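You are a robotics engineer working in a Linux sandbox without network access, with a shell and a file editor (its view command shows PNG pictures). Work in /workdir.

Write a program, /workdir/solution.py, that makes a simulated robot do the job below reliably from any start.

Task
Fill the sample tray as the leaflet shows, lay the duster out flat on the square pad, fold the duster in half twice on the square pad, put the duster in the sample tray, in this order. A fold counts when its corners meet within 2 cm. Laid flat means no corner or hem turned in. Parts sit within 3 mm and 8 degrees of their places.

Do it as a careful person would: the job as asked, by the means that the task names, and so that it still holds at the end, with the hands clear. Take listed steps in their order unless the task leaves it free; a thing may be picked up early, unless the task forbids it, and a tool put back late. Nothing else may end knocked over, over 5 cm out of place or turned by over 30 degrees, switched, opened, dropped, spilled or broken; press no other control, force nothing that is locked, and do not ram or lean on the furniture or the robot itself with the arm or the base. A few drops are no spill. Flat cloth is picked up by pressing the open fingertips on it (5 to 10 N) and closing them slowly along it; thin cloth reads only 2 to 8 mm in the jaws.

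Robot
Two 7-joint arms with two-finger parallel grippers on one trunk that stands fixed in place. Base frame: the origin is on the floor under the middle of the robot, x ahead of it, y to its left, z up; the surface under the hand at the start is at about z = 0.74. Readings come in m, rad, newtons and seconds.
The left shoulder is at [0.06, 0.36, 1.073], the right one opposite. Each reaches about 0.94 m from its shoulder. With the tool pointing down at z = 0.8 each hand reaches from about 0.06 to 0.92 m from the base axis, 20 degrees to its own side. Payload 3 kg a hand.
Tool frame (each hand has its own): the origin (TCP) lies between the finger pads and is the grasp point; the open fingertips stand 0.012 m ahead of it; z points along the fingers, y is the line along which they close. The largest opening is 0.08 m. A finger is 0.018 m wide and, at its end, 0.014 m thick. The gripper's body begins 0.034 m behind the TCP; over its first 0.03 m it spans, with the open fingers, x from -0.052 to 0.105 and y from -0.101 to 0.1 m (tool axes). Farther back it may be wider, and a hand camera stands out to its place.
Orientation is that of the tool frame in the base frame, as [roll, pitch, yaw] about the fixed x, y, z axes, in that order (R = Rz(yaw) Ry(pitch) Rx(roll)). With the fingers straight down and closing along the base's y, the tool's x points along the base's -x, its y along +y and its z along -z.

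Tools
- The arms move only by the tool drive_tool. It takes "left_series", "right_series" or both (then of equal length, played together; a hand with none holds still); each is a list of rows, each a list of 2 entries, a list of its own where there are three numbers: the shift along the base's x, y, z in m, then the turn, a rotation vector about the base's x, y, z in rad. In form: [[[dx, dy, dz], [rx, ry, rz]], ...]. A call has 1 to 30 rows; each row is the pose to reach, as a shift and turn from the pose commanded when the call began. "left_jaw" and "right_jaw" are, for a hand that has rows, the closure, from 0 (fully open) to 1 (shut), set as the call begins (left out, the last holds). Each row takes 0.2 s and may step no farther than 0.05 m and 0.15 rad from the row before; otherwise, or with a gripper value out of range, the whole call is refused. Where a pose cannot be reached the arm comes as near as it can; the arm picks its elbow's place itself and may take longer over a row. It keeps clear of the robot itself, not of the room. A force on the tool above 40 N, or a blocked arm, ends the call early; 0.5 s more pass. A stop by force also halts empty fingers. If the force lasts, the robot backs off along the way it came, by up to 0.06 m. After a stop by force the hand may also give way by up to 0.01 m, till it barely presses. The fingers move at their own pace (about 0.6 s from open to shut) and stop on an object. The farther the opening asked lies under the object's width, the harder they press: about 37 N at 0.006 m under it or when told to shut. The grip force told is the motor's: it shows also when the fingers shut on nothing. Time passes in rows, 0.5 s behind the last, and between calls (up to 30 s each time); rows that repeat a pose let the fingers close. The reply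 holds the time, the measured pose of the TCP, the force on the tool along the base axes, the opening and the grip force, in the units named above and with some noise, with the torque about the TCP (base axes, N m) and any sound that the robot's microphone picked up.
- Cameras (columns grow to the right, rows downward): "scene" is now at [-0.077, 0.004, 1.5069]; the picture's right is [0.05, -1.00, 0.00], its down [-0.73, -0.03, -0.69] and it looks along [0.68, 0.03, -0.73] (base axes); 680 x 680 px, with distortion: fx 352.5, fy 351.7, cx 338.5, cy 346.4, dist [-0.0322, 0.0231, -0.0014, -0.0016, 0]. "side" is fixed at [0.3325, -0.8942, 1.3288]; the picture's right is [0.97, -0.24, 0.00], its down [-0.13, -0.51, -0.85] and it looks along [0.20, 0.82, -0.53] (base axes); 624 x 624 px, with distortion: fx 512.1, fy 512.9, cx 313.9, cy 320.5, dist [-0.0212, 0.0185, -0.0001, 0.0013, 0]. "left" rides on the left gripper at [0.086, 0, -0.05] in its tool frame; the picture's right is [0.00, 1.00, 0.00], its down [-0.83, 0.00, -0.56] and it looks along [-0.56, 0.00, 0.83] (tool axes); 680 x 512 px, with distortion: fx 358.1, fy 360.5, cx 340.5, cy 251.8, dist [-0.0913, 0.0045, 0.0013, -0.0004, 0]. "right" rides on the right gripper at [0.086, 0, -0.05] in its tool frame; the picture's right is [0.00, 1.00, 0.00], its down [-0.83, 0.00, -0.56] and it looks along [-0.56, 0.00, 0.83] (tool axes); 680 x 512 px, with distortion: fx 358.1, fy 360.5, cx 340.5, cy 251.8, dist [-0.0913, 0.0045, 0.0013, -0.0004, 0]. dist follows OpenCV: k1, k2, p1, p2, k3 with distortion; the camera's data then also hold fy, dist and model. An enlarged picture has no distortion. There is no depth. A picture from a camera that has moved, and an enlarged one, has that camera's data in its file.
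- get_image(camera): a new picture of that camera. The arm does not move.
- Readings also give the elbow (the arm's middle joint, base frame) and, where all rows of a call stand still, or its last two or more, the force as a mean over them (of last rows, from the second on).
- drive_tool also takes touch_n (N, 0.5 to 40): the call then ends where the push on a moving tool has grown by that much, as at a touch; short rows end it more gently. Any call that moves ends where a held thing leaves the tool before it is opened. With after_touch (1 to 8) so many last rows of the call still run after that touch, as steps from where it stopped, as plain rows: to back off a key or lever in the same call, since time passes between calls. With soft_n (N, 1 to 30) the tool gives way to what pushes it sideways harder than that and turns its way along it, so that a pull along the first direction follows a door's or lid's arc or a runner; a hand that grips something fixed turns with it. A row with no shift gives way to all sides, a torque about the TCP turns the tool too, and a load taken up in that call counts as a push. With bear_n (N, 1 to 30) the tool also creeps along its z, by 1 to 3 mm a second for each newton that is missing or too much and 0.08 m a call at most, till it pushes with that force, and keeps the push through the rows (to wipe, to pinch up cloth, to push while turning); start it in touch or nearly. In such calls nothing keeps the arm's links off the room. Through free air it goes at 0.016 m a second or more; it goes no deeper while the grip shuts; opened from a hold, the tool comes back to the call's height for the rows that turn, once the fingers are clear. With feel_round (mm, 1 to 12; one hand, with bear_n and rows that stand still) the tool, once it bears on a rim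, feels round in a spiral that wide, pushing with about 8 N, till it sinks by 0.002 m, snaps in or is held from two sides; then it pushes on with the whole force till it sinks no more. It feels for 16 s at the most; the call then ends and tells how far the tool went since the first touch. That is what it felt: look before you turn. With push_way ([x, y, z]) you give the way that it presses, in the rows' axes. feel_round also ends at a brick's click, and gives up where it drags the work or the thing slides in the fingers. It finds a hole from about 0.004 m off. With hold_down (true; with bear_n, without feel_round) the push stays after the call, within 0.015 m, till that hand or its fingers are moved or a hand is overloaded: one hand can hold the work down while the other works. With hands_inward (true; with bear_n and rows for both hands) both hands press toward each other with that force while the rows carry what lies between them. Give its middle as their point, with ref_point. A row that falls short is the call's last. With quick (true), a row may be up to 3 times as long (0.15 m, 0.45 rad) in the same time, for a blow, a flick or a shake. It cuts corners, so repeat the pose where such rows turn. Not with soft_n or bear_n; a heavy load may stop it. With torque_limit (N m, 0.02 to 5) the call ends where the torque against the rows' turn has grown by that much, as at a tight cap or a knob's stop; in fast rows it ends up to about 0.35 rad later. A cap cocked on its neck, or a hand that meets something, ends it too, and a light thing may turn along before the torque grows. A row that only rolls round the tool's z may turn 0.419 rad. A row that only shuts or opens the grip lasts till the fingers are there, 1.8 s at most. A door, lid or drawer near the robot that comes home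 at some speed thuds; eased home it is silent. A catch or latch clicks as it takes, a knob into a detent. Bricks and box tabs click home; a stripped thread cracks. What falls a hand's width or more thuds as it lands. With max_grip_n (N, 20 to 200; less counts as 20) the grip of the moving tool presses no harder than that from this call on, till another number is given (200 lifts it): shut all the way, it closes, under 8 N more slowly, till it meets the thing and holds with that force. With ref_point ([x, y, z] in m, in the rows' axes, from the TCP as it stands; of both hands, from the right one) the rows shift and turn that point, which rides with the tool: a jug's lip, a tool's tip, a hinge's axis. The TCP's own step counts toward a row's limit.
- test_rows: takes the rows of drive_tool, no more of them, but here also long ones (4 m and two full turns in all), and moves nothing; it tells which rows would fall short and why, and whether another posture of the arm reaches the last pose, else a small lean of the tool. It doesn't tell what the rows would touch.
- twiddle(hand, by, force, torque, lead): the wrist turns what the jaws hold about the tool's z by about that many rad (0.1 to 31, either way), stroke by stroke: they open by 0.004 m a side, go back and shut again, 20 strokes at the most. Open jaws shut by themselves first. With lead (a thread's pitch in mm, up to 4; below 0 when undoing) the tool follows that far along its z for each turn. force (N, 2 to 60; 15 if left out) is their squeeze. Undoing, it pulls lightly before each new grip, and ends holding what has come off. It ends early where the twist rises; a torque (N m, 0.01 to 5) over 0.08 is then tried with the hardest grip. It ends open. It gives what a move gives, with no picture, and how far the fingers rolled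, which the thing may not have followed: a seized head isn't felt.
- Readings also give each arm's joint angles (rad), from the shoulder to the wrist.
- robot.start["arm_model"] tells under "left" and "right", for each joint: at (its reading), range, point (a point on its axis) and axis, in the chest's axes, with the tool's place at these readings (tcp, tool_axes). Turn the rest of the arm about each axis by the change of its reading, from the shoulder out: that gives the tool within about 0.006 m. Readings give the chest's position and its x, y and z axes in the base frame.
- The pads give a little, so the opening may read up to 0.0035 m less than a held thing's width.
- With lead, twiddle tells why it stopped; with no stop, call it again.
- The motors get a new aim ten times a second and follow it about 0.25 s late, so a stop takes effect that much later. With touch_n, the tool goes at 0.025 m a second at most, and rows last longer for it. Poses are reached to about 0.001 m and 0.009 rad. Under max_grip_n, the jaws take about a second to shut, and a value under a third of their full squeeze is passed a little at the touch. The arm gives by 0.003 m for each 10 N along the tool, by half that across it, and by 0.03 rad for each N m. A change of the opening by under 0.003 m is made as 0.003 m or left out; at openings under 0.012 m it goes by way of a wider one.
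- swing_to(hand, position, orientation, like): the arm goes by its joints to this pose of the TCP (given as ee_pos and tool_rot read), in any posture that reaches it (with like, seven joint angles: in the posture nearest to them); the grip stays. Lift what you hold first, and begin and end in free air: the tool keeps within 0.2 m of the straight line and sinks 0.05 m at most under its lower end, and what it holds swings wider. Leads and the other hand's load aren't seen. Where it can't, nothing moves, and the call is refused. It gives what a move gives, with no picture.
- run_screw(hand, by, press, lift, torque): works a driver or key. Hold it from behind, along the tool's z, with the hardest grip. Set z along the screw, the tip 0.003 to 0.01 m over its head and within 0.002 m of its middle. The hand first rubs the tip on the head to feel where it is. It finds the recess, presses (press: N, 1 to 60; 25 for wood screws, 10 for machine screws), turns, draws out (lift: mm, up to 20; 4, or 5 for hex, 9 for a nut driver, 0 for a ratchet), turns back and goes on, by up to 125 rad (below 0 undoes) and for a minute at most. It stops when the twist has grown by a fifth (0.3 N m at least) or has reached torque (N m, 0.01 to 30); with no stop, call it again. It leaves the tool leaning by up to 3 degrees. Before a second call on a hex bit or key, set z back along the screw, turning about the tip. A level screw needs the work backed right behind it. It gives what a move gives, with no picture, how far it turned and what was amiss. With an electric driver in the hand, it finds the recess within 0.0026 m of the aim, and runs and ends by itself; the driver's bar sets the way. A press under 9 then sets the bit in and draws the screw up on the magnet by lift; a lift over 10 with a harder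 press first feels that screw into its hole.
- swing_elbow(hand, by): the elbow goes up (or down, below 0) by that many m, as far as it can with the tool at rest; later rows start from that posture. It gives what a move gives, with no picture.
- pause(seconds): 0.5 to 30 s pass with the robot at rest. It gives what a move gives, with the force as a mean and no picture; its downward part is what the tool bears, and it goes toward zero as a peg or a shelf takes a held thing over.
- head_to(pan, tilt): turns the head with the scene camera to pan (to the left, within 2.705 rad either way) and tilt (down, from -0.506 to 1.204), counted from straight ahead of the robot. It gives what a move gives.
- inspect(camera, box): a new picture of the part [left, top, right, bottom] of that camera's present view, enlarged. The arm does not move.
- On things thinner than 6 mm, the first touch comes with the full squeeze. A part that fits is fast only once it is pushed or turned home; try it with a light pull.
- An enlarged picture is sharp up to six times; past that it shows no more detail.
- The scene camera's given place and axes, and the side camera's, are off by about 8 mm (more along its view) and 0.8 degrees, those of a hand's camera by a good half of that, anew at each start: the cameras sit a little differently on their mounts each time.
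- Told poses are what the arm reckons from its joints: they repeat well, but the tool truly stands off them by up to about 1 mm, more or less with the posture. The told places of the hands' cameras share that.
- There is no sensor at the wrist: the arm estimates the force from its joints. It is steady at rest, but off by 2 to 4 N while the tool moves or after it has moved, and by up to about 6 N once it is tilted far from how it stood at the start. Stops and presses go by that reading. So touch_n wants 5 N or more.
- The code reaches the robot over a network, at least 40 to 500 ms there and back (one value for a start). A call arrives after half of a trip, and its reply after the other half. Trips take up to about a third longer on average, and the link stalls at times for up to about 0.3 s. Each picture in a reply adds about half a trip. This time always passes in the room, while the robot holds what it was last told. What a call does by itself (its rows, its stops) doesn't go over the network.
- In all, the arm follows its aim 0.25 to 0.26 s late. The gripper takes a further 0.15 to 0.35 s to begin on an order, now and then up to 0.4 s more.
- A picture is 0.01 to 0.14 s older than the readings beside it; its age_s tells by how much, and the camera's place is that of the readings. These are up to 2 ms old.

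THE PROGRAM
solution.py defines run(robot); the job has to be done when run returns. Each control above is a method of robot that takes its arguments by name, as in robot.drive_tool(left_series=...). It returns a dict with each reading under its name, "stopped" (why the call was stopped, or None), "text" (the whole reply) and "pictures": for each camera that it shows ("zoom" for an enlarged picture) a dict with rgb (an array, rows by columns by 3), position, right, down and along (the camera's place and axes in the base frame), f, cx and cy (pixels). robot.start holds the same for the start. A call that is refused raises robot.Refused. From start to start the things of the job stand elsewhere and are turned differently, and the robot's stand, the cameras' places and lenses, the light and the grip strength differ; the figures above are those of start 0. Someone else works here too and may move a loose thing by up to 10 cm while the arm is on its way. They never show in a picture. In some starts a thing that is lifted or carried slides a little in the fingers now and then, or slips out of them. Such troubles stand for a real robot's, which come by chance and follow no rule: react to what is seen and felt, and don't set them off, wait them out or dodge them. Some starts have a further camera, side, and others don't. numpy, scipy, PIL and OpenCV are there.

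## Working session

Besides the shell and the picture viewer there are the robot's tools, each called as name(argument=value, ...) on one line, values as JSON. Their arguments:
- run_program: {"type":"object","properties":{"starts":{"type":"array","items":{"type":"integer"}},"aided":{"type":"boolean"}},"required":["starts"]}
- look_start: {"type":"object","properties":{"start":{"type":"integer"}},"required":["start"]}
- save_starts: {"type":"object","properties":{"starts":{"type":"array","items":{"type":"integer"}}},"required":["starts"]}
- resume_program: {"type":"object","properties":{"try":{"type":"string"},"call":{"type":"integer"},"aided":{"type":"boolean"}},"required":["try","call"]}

Start 0 reads:
clock: 0.0
left_ee_pos: [0.6191, 0.2704, 1.0677]
left_tool_rot: [3.141, 0.0, -3.139]
left_wrist_force: [0.0, 0.0, 0.0]
left_wrist_torque: [0.0, 0.0, 0.0]
left_opening: 0.08
left_finger_force: 0.0
left_joint angles: [0.105, 0.059, 0.056, 2.005, -0.003, 1.077, 0.162]
left_elbow: [0.1599, 0.3449, 1.3837]
right_ee_pos: [0.5517, -0.3462, 1.0716]
right_tool_rot: [-3.142, 0.0, 3.141]
right_wrist_force: [0.0, 0.0, 0.0]
right_wrist_torque: [0.0, 0.0, 0.0]
right_opening: 0.08
right_finger_force: 0.0
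right_joint angles: [0.023, -0.164, 0.005, 2.257, 0.0, 1.049, 0.028]
right_elbow: [0.09, -0.359, 1.3982]
chest position: [-0.0001, 0.0001, 1.0729]
chest axes: [[1.0, 0.0004, 0.0], [-0.0004, 1.0, 0.0], [0.0, 0.0, 1.0]]
head pan, tilt: [0.047, 0.815]
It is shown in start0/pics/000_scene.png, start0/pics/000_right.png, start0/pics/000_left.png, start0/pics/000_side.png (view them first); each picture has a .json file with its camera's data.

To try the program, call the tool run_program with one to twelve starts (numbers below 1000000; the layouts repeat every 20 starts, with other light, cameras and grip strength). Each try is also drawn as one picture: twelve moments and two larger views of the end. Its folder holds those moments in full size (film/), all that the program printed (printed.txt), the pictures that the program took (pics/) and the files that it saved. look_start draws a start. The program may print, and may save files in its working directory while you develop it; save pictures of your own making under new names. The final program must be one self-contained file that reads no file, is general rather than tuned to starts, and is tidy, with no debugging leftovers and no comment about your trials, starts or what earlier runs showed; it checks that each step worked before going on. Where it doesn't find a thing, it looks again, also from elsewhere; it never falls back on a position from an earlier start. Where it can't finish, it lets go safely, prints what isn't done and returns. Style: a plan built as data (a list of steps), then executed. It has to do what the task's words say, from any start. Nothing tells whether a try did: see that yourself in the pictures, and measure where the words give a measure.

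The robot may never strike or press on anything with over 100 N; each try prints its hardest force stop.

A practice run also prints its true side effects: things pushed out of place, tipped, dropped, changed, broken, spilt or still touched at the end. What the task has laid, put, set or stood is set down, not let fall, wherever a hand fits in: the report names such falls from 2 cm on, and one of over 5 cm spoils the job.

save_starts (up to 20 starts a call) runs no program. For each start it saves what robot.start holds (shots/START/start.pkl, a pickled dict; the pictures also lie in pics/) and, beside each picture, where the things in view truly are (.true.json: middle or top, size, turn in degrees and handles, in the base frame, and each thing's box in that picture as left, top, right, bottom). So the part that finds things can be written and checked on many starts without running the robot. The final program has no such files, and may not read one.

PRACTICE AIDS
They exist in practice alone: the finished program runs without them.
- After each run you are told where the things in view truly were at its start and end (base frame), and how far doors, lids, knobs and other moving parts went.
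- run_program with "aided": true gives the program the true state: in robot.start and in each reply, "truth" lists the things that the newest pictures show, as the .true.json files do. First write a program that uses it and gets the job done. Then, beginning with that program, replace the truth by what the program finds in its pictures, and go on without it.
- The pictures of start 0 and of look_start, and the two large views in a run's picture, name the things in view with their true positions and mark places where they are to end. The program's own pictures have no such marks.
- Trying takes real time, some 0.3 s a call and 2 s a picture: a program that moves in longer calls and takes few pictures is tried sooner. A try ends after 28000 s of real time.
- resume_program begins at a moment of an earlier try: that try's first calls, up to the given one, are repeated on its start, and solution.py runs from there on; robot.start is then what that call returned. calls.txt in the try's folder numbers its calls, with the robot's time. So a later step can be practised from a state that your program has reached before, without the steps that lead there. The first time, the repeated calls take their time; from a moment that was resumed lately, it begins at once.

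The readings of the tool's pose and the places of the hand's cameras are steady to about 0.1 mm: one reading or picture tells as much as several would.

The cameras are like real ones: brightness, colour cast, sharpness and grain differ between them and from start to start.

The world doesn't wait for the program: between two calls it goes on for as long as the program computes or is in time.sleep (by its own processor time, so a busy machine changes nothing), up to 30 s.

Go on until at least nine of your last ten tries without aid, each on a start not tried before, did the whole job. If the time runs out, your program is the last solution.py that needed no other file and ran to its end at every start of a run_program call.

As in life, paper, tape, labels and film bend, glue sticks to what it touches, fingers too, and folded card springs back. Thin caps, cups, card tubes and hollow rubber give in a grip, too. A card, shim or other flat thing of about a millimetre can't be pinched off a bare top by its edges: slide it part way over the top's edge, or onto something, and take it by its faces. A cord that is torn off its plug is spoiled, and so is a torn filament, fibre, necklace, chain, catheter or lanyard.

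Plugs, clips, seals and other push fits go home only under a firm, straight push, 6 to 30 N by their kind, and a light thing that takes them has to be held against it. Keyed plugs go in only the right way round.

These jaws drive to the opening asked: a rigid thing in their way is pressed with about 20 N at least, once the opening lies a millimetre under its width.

```bash
cd /workdir; ls -laR . | head -60; cat start0/pics/*.json; nproc; free -g; python3 -c "import numpy, scipy, cv2, PIL; print(numpy.__version__, scipy.__version__, cv2.__version__, PIL.__version__)"; python3 --version; pip list 2>/dev/null
```

```text
.:
total 16
drwxr-xr-x  4 agent agent 4096 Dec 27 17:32 .
drwxr-xr-x 22 root  root  4096 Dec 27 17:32 ..
drwxr-xr-x  2 agent agent 4096 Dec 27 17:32 pics
drwxr-xr-x  3 agent agent 4096 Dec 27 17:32 start0

./pics:
total 8
drwxr-xr-x 2 agent agent 4096 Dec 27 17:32 .
drwxr-xr-x 4 agent agent 4096 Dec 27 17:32 ..

./start0:
total 12
drwxr-xr-x 3 agent agent 4096 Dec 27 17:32 .
drwxr-xr-x 4 agent agent 4096 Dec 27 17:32 ..
drwxr-xr-x 2 agent agent 4096 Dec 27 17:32 pics

./start0/pics:
total 2052
drwxr-xr-x 2 agent agent   4096 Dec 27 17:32 .
drwxr-xr-x 3 agent agent   4096 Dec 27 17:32 ..
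-rw-r--r-- 1 agent agent    273 Jan  1  1970 000_left.json
-rw-r--r-- 1 agent agent 414302 Jan  1  1970 000_left.png
-rw-r--r-- 1 agent agent    276 Jan  1  1970 000_right.json
-rw-r--r-- 1 agent agent 479449 Jan  1  1970 000_right.png
-rw-r--r-- 1 agent agent    277 Jan  1  1970 000_scene.json
-rw-r--r-- 1 agent agent 637793 Jan  1  1970 000_scene.png
-rw-r--r-- 1 agent agent    277 Jan  1  1970 000_side.json
-rw-r--r-- 1 agent agent 534716 Jan  1  1970 000_side.png
{"position": [0.5325, 0.2699, 1.1175], "right": [-0.0009, 1.0, -0.0002], "down": [0.8265, 0.0009, 0.563], "along": [0.563, 0.0004, -0.8265], "f": 358.1, "cx": 340.5, "cy": 251.8, "fy": 360.5, "dist": [-0.0913, 0.0045, 0.0013, -0.0004, 0], "model": "radial", "age_s": 0.092}{"position": [0.4663, -0.3458, 1.121], "right": [0.0001, 1.0, -0.0001], "down": [0.8267, -0.0001, 0.5627], "along": [0.5627, -0.0001, -0.8267], "f": 358.1, "cx": 340.5, "cy": 251.8, "fy": 360.5, "dist": [-0.0913, 0.0045, 0.0013, -0.0004, 0], "model": "radial", "age_s": 0.081}{"position": [-0.077, 0.004, 1.5069], "right": [0.0471, -0.9989, 0.0], "down": [-0.7274, -0.0343, -0.6854], "along": [0.6846, 0.0323, -0.7282], "f": 352.5, "cx": 338.5, "cy": 346.4, "fy": 351.7, "dist": [-0.0322, 0.0231, -0.0014, -0.0016, 0], "model": "radial", "age_s": 0.081}{"position": [0.3325, -0.8942, 1.3288], "right": [0.9716, -0.2367, 0.0], "down": [-0.1254, -0.5145, -0.8483], "along": [0.2008, 0.8242, -0.5295], "f": 512.1, "cx": 313.9, "cy": 320.5, "fy": 512.9, "dist": [-0.0212, 0.0185, -0.0001, 0.0013, 0], "model": "radial", "age_s": 0.08}2
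               total        used        free      shared  buff/cache   available
Mem:               3           0           3           0           0           3
Swap:              0           0           0
2.3.5 1.16.1 4.12.0 12.3.0
Python 3.13.15
```

View /workdir/start0/pics/000_scene.png

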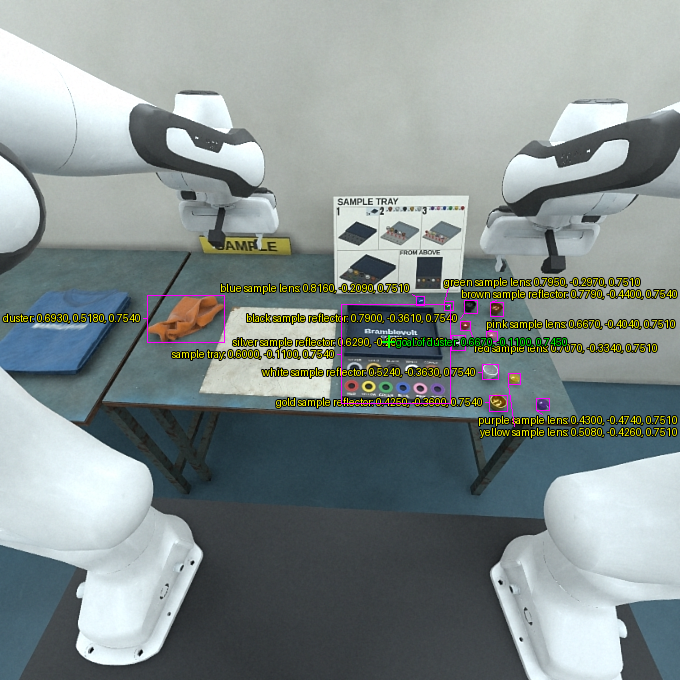

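View /workdir/start0/pics/000_side.png

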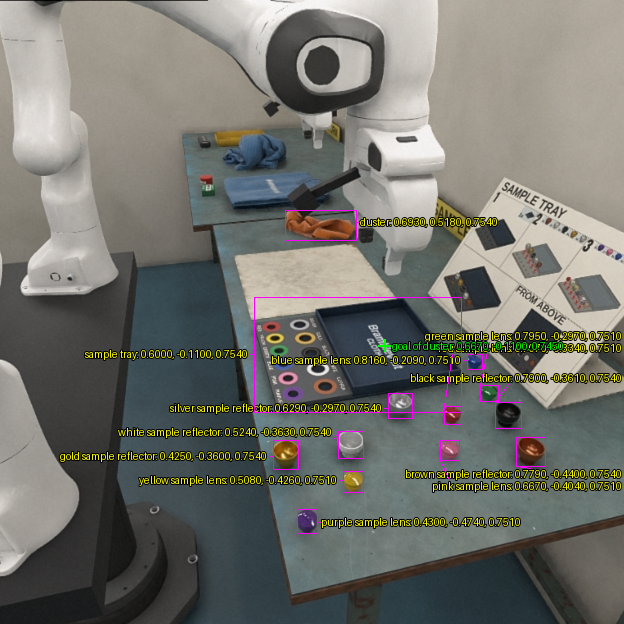

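View /workdir/start0/pics/000_left.png

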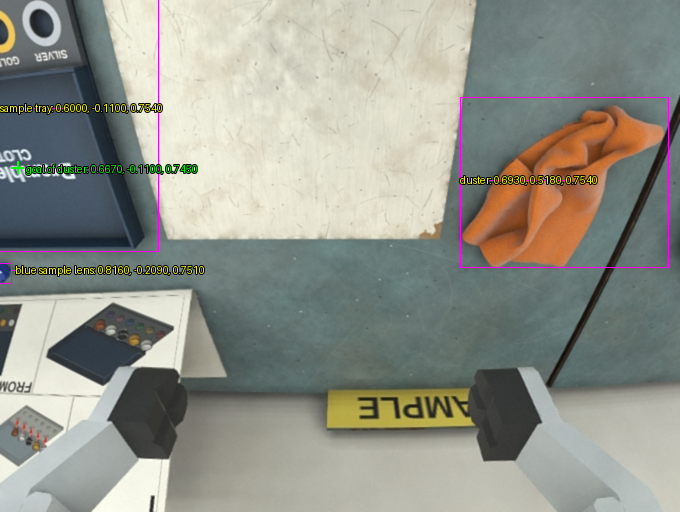

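View /workdir/start0/pics/000_right.png

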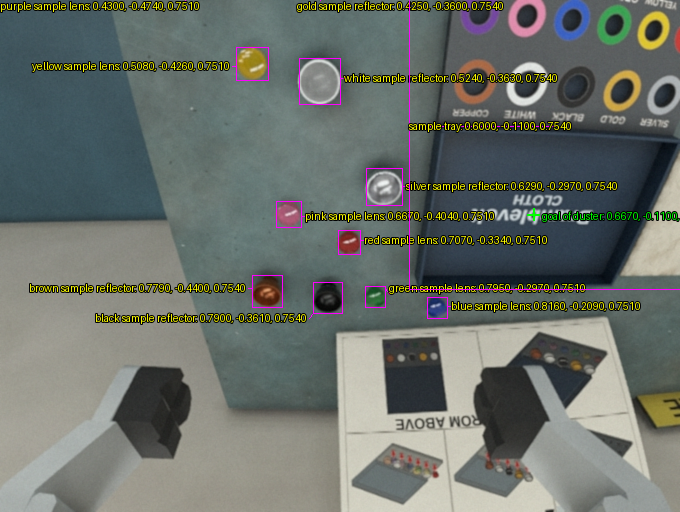

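save_starts(starts=[0,1,2,3,4,5,6,7,8,9,10,11,12,13,14,15,16,17,18,19])

```text
shots/0: start.pkl, pics/000_scene.true.json, pics/000_right.true.json, pics/000_left.true.json, pics/000_side.true.json
shots/1: start.pkl, pics/000_scene.true.json, pics/000_right.true.json, pics/000_left.true.json, pics/000_side.true.json
shots/2: start.pkl, pics/000_scene.true.json, pics/000_right.true.json, pics/000_left.true.json, pics/000_side.true.json
shots/3: start.pkl, pics/000_scene.true.json, pics/000_right.true.json, pics/000_left.true.json, pics/000_side.true.json
shots/4: start.pkl, pics/000_scene.true.json, pics/000_right.true.json, pics/000_left.true.json, pics/000_side.true.json
shots/5: start.pkl, pics/000_scene.true.json, pics/000_right.true.json, pics/000_left.true.json, pics/000_side.true.json
shots/6: start.pkl, pics/000_scene.true.json, pics/000_right.true.json, pics/000_left.true.json, pics/000_side.true.json
shots/7: start.pkl, pics/000_scene.true.json, pics/000_right.true.json, pics/000_left.true.json, pics/000_side.true.json
shots/8: start.pkl, pics/000_scene.true.json, pics/000_right.true.json, pics/000_left.true.json, pics/000_side.true.json
shots/9: start.pkl, pics/000_scene.true.json, pics/000_right.true.json, pics/000_left.true.json, pics/000_side.true.json
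shots/10: start.pkl, pics/000_scene.true.json, pics/000_right.true.json, pics/000_left.true.json, pics/000_side.true.json
shots/11: start.pkl, pics/000_scene.true.json, pics/000_right.true.json, pics/000_left.true.json, pics/000_side.true.json
shots/12: start.pkl, pics/000_scene.true.json, pics/000_right.true.json, pics/000_left.true.json, pics/000_side.true.json
shots/13: start.pkl, pics/000_scene.true.json, pics/000_right.true.json, pics/000_left.true.json, pics/000_side.true.json
shots/14: start.pkl, pics/000_scene.true.json, pics/000_right.true.json, pics/000_left.true.json, pics/000_side.true.json
shots/15: start.pkl, pics/000_scene.true.json, pics/000_right.true.json, pics/000_left.true.json, pics/000_side.true.json
shots/16: start.pkl, pics/000_scene.true.json, pics/000_right.true.json, pics/000_left.true.json, pics/000_side.true.json
shots/17: start.pkl, pics/000_scene.true.json, pics/000_right.true.json, pics/000_left.true.json, pics/000_side.true.json
shots/18: start.pkl, pics/000_scene.true.json, pics/000_right.true.json, pics/000_left.true.json, pics/000_side.true.json
shots/19: start.pkl, pics/000_scene.true.json, pics/000_right.true.json, pics/000_left.true.json, pics/000_side.true.json
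```

```bash
cd /workdir; ls shots/0 shots/0/pics; cat shots/0/pics/000_scene.true.json; echo; python3 -c "
import pickle
d=pickle.load(open('shots/0/start.pkl','rb'))
for k,v in d.items():
    if k=='pictures':
        for c,p in v.items():
            print(c,{a:(b if a!='rgb' else b.shape) for a,b in p.items()})
    else: print(k,repr(v))
"
```

```text
shots/0:
pics
start.pkl

shots/0/pics:
000_left.json
000_left.png
000_left.true.json
000_right.json
000_right.png
000_right.true.json
000_scene.json
000_scene.png
000_scene.true.json
000_side.json
000_side.png
000_side.true.json
{"time_s": 0.0, "things": [{"name": "gold sample reflector", "centre": [0.425, -0.36, 0.754], "size": [0.038, 0.038, 0.029], "yaw": -36.0, "tilt": 0, "foot_top_z": [0.74, 0.769], "box": [489, 395, 507, 411]}, {"name": "white sample reflector", "centre": [0.524, -0.363, 0.754], "size": [0.038, 0.038, 0.029], "yaw": -171.0, "tilt": 0, "foot_top_z": [0.74, 0.769], "box": [482, 364, 498, 379]}, {"name": "silver sample reflector", "centre": [0.629, -0.297, 0.754], "size": [0.038, 0.038, 0.029], "yaw": -92.0, "tilt": 0, "foot_top_z": [0.74, 0.769], "box": [451, 335, 465, 350]}, {"name": "brown sample reflector", "centre": [0.779, -0.44, 0.754], "size": [0.038, 0.038, 0.029], "yaw": -75.0, "tilt": 0, "foot_top_z": [0.74, 0.769], "box": [490, 302, 503, 316]}, {"name": "black sample reflector", "centre": [0.79, -0.361, 0.754], "size": [0.038, 0.038, 0.029], "yaw": -107.0, "tilt": 0, "foot_top_z": [0.74, 0.769], "box": [464, 300, 477, 313]}, {"name": "blue sample lens", "centre": [0.816, -0.209, 0.751], "size": [0.027, 0.027, 0.021], "yaw": 6.0, "tilt": 0, "foot_top_z": [0.74, 0.761], "box": [416, 296, 424, 305]}, {"name": "pink sample lens", "centre": [0.667, -0.404, 0.751], "size": [0.027, 0.027, 0.021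], "yaw": 147.0, "tilt": 0, "foot_top_z": [0.74, 0.761], "box": [486, 331, 497, 341]}, {"name": "red sample lens", "centre": [0.707, -0.334, 0.751], "size": [0.027, 0.027, 0.021], "yaw": 170.0, "tilt": 0, "foot_top_z": [0.74, 0.761], "box": [460, 321, 470, 330]}, {"name": "purple sample lens", "centre": [0.43, -0.474, 0.751], "size": [0.027, 0.027, 0.021], "yaw": 30.0, "tilt": 0, "foot_top_z": [0.74, 0.761], "box": [536, 398, 549, 410]}, {"name": "yellow sample lens", "centre": [0.508, -0.426, 0.751], "size": [0.027, 0.027, 0.021], "yaw": 78.0, "tilt": 0, "foot_top_z": [0.74, 0.761], "box": [508, 373, 520, 384]}, {"name": "green sample lens", "centre": [0.795, -0.297, 0.751], "size": [0.027, 0.027, 0.021], "yaw": 84.0, "tilt": 0, "foot_top_z": [0.74, 0.761], "box": [444, 301, 453, 310]}, {"name": "duster", "centre": [0.693, 0.518, 0.754], "corners": [[0.613, 0.528, 0.744], [0.763, 0.421, 0.751], [0.812, 0.573, 0.741], [0.617, 0.6, 0.772]], "top_z": 0.789, "own_corners": [[0.639, 0.593, 0.741], [0.629, 0.509, 0.741], [0.766, 0.445, 0.742], [0.812, 0.573, 0.741]], "lies_open": 0.36, "box": [147, 295, 224, 342]}, {"name": "square pad", "top": [0.6, 0.225, 0.742], "size": [0.336, 0.336], "yaw": -90.0}, {"name": "sample tray", "top": [0.667, -0.11, 0.745], "size": [0.26, 0.193], "yaw": -90.0}, {"name": "sample tray", "centre": [0.6, -0.11, 0.754], "size": [0.27, 0.336, 0.028], "yaw": -90.0, "tilt": 0, "foot_top_z": [0.74, 0.768], "box": [341, 304, 450, 403]}]}
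stopped None
text 'clock: 0.0\nleft_ee_pos: [0.6191, 0.2704, 1.0677]\nleft_tool_rot: [3.141, 0.0, -3.139]\nleft_wrist_force: [0.0, 0.0, 0.0]\nleft_wrist_torque: [0.0, 0.0, 0.0]\nleft_opening: 0.08\nleft_finger_force: 0.0\nleft_joint angles: [0.105, 0.059, 0.056, 2.005, -0.003, 1.077, 0.162]\nleft_elbow: [0.1599, 0.3449, 1.3837]\nright_ee_pos: [0.5517, -0.3462, 1.0716]\nright_tool_rot: [-3.142, 0.0, 3.141]\nright_wrist_force: [0.0, 0.0, 0.0]\nright_wrist_torque: [0.0, 0.0, 0.0]\nright_opening: 0.08\nright_finger_force: 0.0\nright_joint angles: [0.023, -0.164, 0.005, 2.257, 0.0, 1.049, 0.028]\nright_elbow: [0.09, -0.359, 1.3982]\nchest position: [-0.0001, 0.0001, 1.0729]\nchest axes: [[1.0, 0.0004, 0.0], [-0.0004, 1.0, 0.0], [0.0, 0.0, 1.0]]\nhead pan, tilt: [0.047, 0.815]'
clock 0.0
left_ee_pos [0.6191, 0.2704, 1.0677]
left_tool_rot [3.141, 0.0, -3.139]
left_wrist_force [0.0, 0.0, 0.0]
left_wrist_torque [0.0, 0.0, 0.0]
left_opening 0.08
left_finger_force 0.0
left_joint angles [0.105, 0.059, 0.056, 2.005, -0.003, 1.077, 0.162]
left_elbow [0.1599, 0.3449, 1.3837]
right_ee_pos [0.5517, -0.3462, 1.0716]
right_tool_rot [-3.142, 0.0, 3.141]
right_wrist_force [0.0, 0.0, 0.0]
right_wrist_torque [0.0, 0.0, 0.0]
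right_opening 0.08
right_finger_force 0.0
right_joint angles [0.023, -0.164, 0.005, 2.257, 0.0, 1.049, 0.028]
right_elbow [0.09, -0.359, 1.3982]
chest position [-0.0001, 0.0001, 1.0729]
chest axes [[1.0, 0.0004, 0.0], [-0.0004, 1.0, 0.0], [0.0, 0.0, 1.0]]
head pan, tilt [0.047, 0.815]
scene {'position': array([-0.077 ,  0.004 ,  1.5069]), 'right': array([ 0.0471, -0.9989,  0.    ]), 'down': array([-0.7274, -0.0343, -0.6854]), 'along': array([ 0.6846,  0.0323, -0.7282]), 'f': 352.5, 'cx': 338.5, 'cy': 346.4, 'fy': 351.7, 'dist': array([-0.0322,  0.0231, -0.0014, -0.0016,  0.    ]), 'model': 'radial', 'age_s': 0.081, 'rgb': (680, 680, 3)}
right {'position': array([ 0.4663, -0.3458,  1.121 ]), 'right': array([ 1.e-04,  1.e+00, -1.e-04]), 'down': array([ 8.267e-01, -1.000e-04,  5.627e-01]), 'along': array([ 5.627e-01, -1.000e-04, -8.267e-01]), 'f': 358.1, 'cx': 340.5, 'cy': 251.8, 'fy': 360.5, 'dist': array([-0.0913,  0.0045,  0.0013, -0.0004,  0.    ]), 'model': 'radial', 'age_s': 0.081, 'rgb': (512, 680, 3)}
left {'position': array([0.5325, 0.2699, 1.1175]), 'right': array([-9.e-04,  1.e+00, -2.e-04]), 'down': array([0.8265, 0.0009, 0.563 ]), 'along': array([ 5.630e-01,  4.000e-04, -8.265e-01]), 'f': 358.1, 'cx': 340.5, 'cy': 251.8, 'fy': 360.5, 'dist': array([-0.0913,  0.0045,  0.0013, -0.0004,  0.    ]), 'model': 'radial', 'age_s': 0.092, 'rgb': (512, 680, 3)}
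side {'position': array([ 0.3325, -0.8942,  1.3288]), 'right': array([ 0.9716, -0.2367,  0.    ]), 'down': array([-0.1254, -0.5145, -0.8483]), 'along': array([ 0.2008,  0.8242, -0.5295]), 'f': 512.1, 'cx': 313.9, 'cy': 320.5, 'fy': 512.9, 'dist': array([-0.0212,  0.0185, -0.0001,  0.0013,  0.    ]), 'model': 'radial', 'age_s': 0.08, 'rgb': (624, 624, 3)}
arm_model {'left': {'at': [0.10455, 0.05882, 0.05585, 2.00521, -0.00367, 1.07757, 0.16266], 'range': [[-2.86234, 2.86234], [-1.72788, 1.72788], [-2.86234, 2.86234], [0.10472, 3.03687], [-2.86234, 2.86234], [-0.57596, 3.12414], [-3.64774, 2.07694]], 'point': [[0.06, 0.36, 0.0], [0.06, 0.36, 0.0], [0.0785, 0.3581, 0.3155], [0.1598, 0.3449, 0.3106], [0.5322, 0.2843, 0.2015], [0.5322, 0.2843, 0.2015], [0.619, 0.2701, 0.0945]], 'axis': [[0.0, 0.0, -1.0], [0.1043, 0.9945, 0.0], [-0.0585, 0.0061, -0.9983], [0.1596, 0.9872, -0.0033], [-0.8693, 0.1421, 0.4735], [0.1613, 0.9869, -0.0001], [0.0, 0.0001, 1.0]], 'slides': [False, False, False, False, False, False, False], 'tcp': [0.619, 0.2701, -0.0055], 'tool_axes': [[-1.0, -0.0006, 0.0], [-0.0006, 1.0, -0.0001], [0.0, -0.0001, -1.0]]}, 'right': {'at': [0.02269, -0.16389, 0.00471, 2.25601, 0.0007, 1.04964, 0.02705], 'range': [[-2.86234, 2.86234], [-1.72788, 1.72788], [-2.86234, 2.86234], [0.10472, 3.03687], [-2.86234, 2.86234], [-0.57596, 3.12414], [-3.64774, 2.07694]], 'point': [[0.06, -0.36, 0.0], [0.06, -0.36, 0.0], [0.0085, -0.3612, 0.3118], [0.0898, -0.3589, 0.3252], [0.4638, -0.3488, 0.2055], [0.4638, -0.3488, 0.2055], [0.5517, -0.3464, 0.0985]], 'axis': [[0.0, 0.0, 1.0], [-0.0228, 0.9997, 0.0], [-0.1631, -0.0037, 0.9866], [-0.0274, 0.9996, -0.0008], [0.8668, 0.0234, -0.4981], [-0.027, 0.9996, -0.0001], [-0.0003, -0.0001, -1.0]], 'slides': [False, False, False, False, False, False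, False], 'tcp': [0.5517, -0.3464, -0.0015], 'tool_axes': [[-1.0, 0.0001, 0.0003], [0.0001, 1.0, -0.0001], [-0.0003, -0.0001, -1.0]]}}
```

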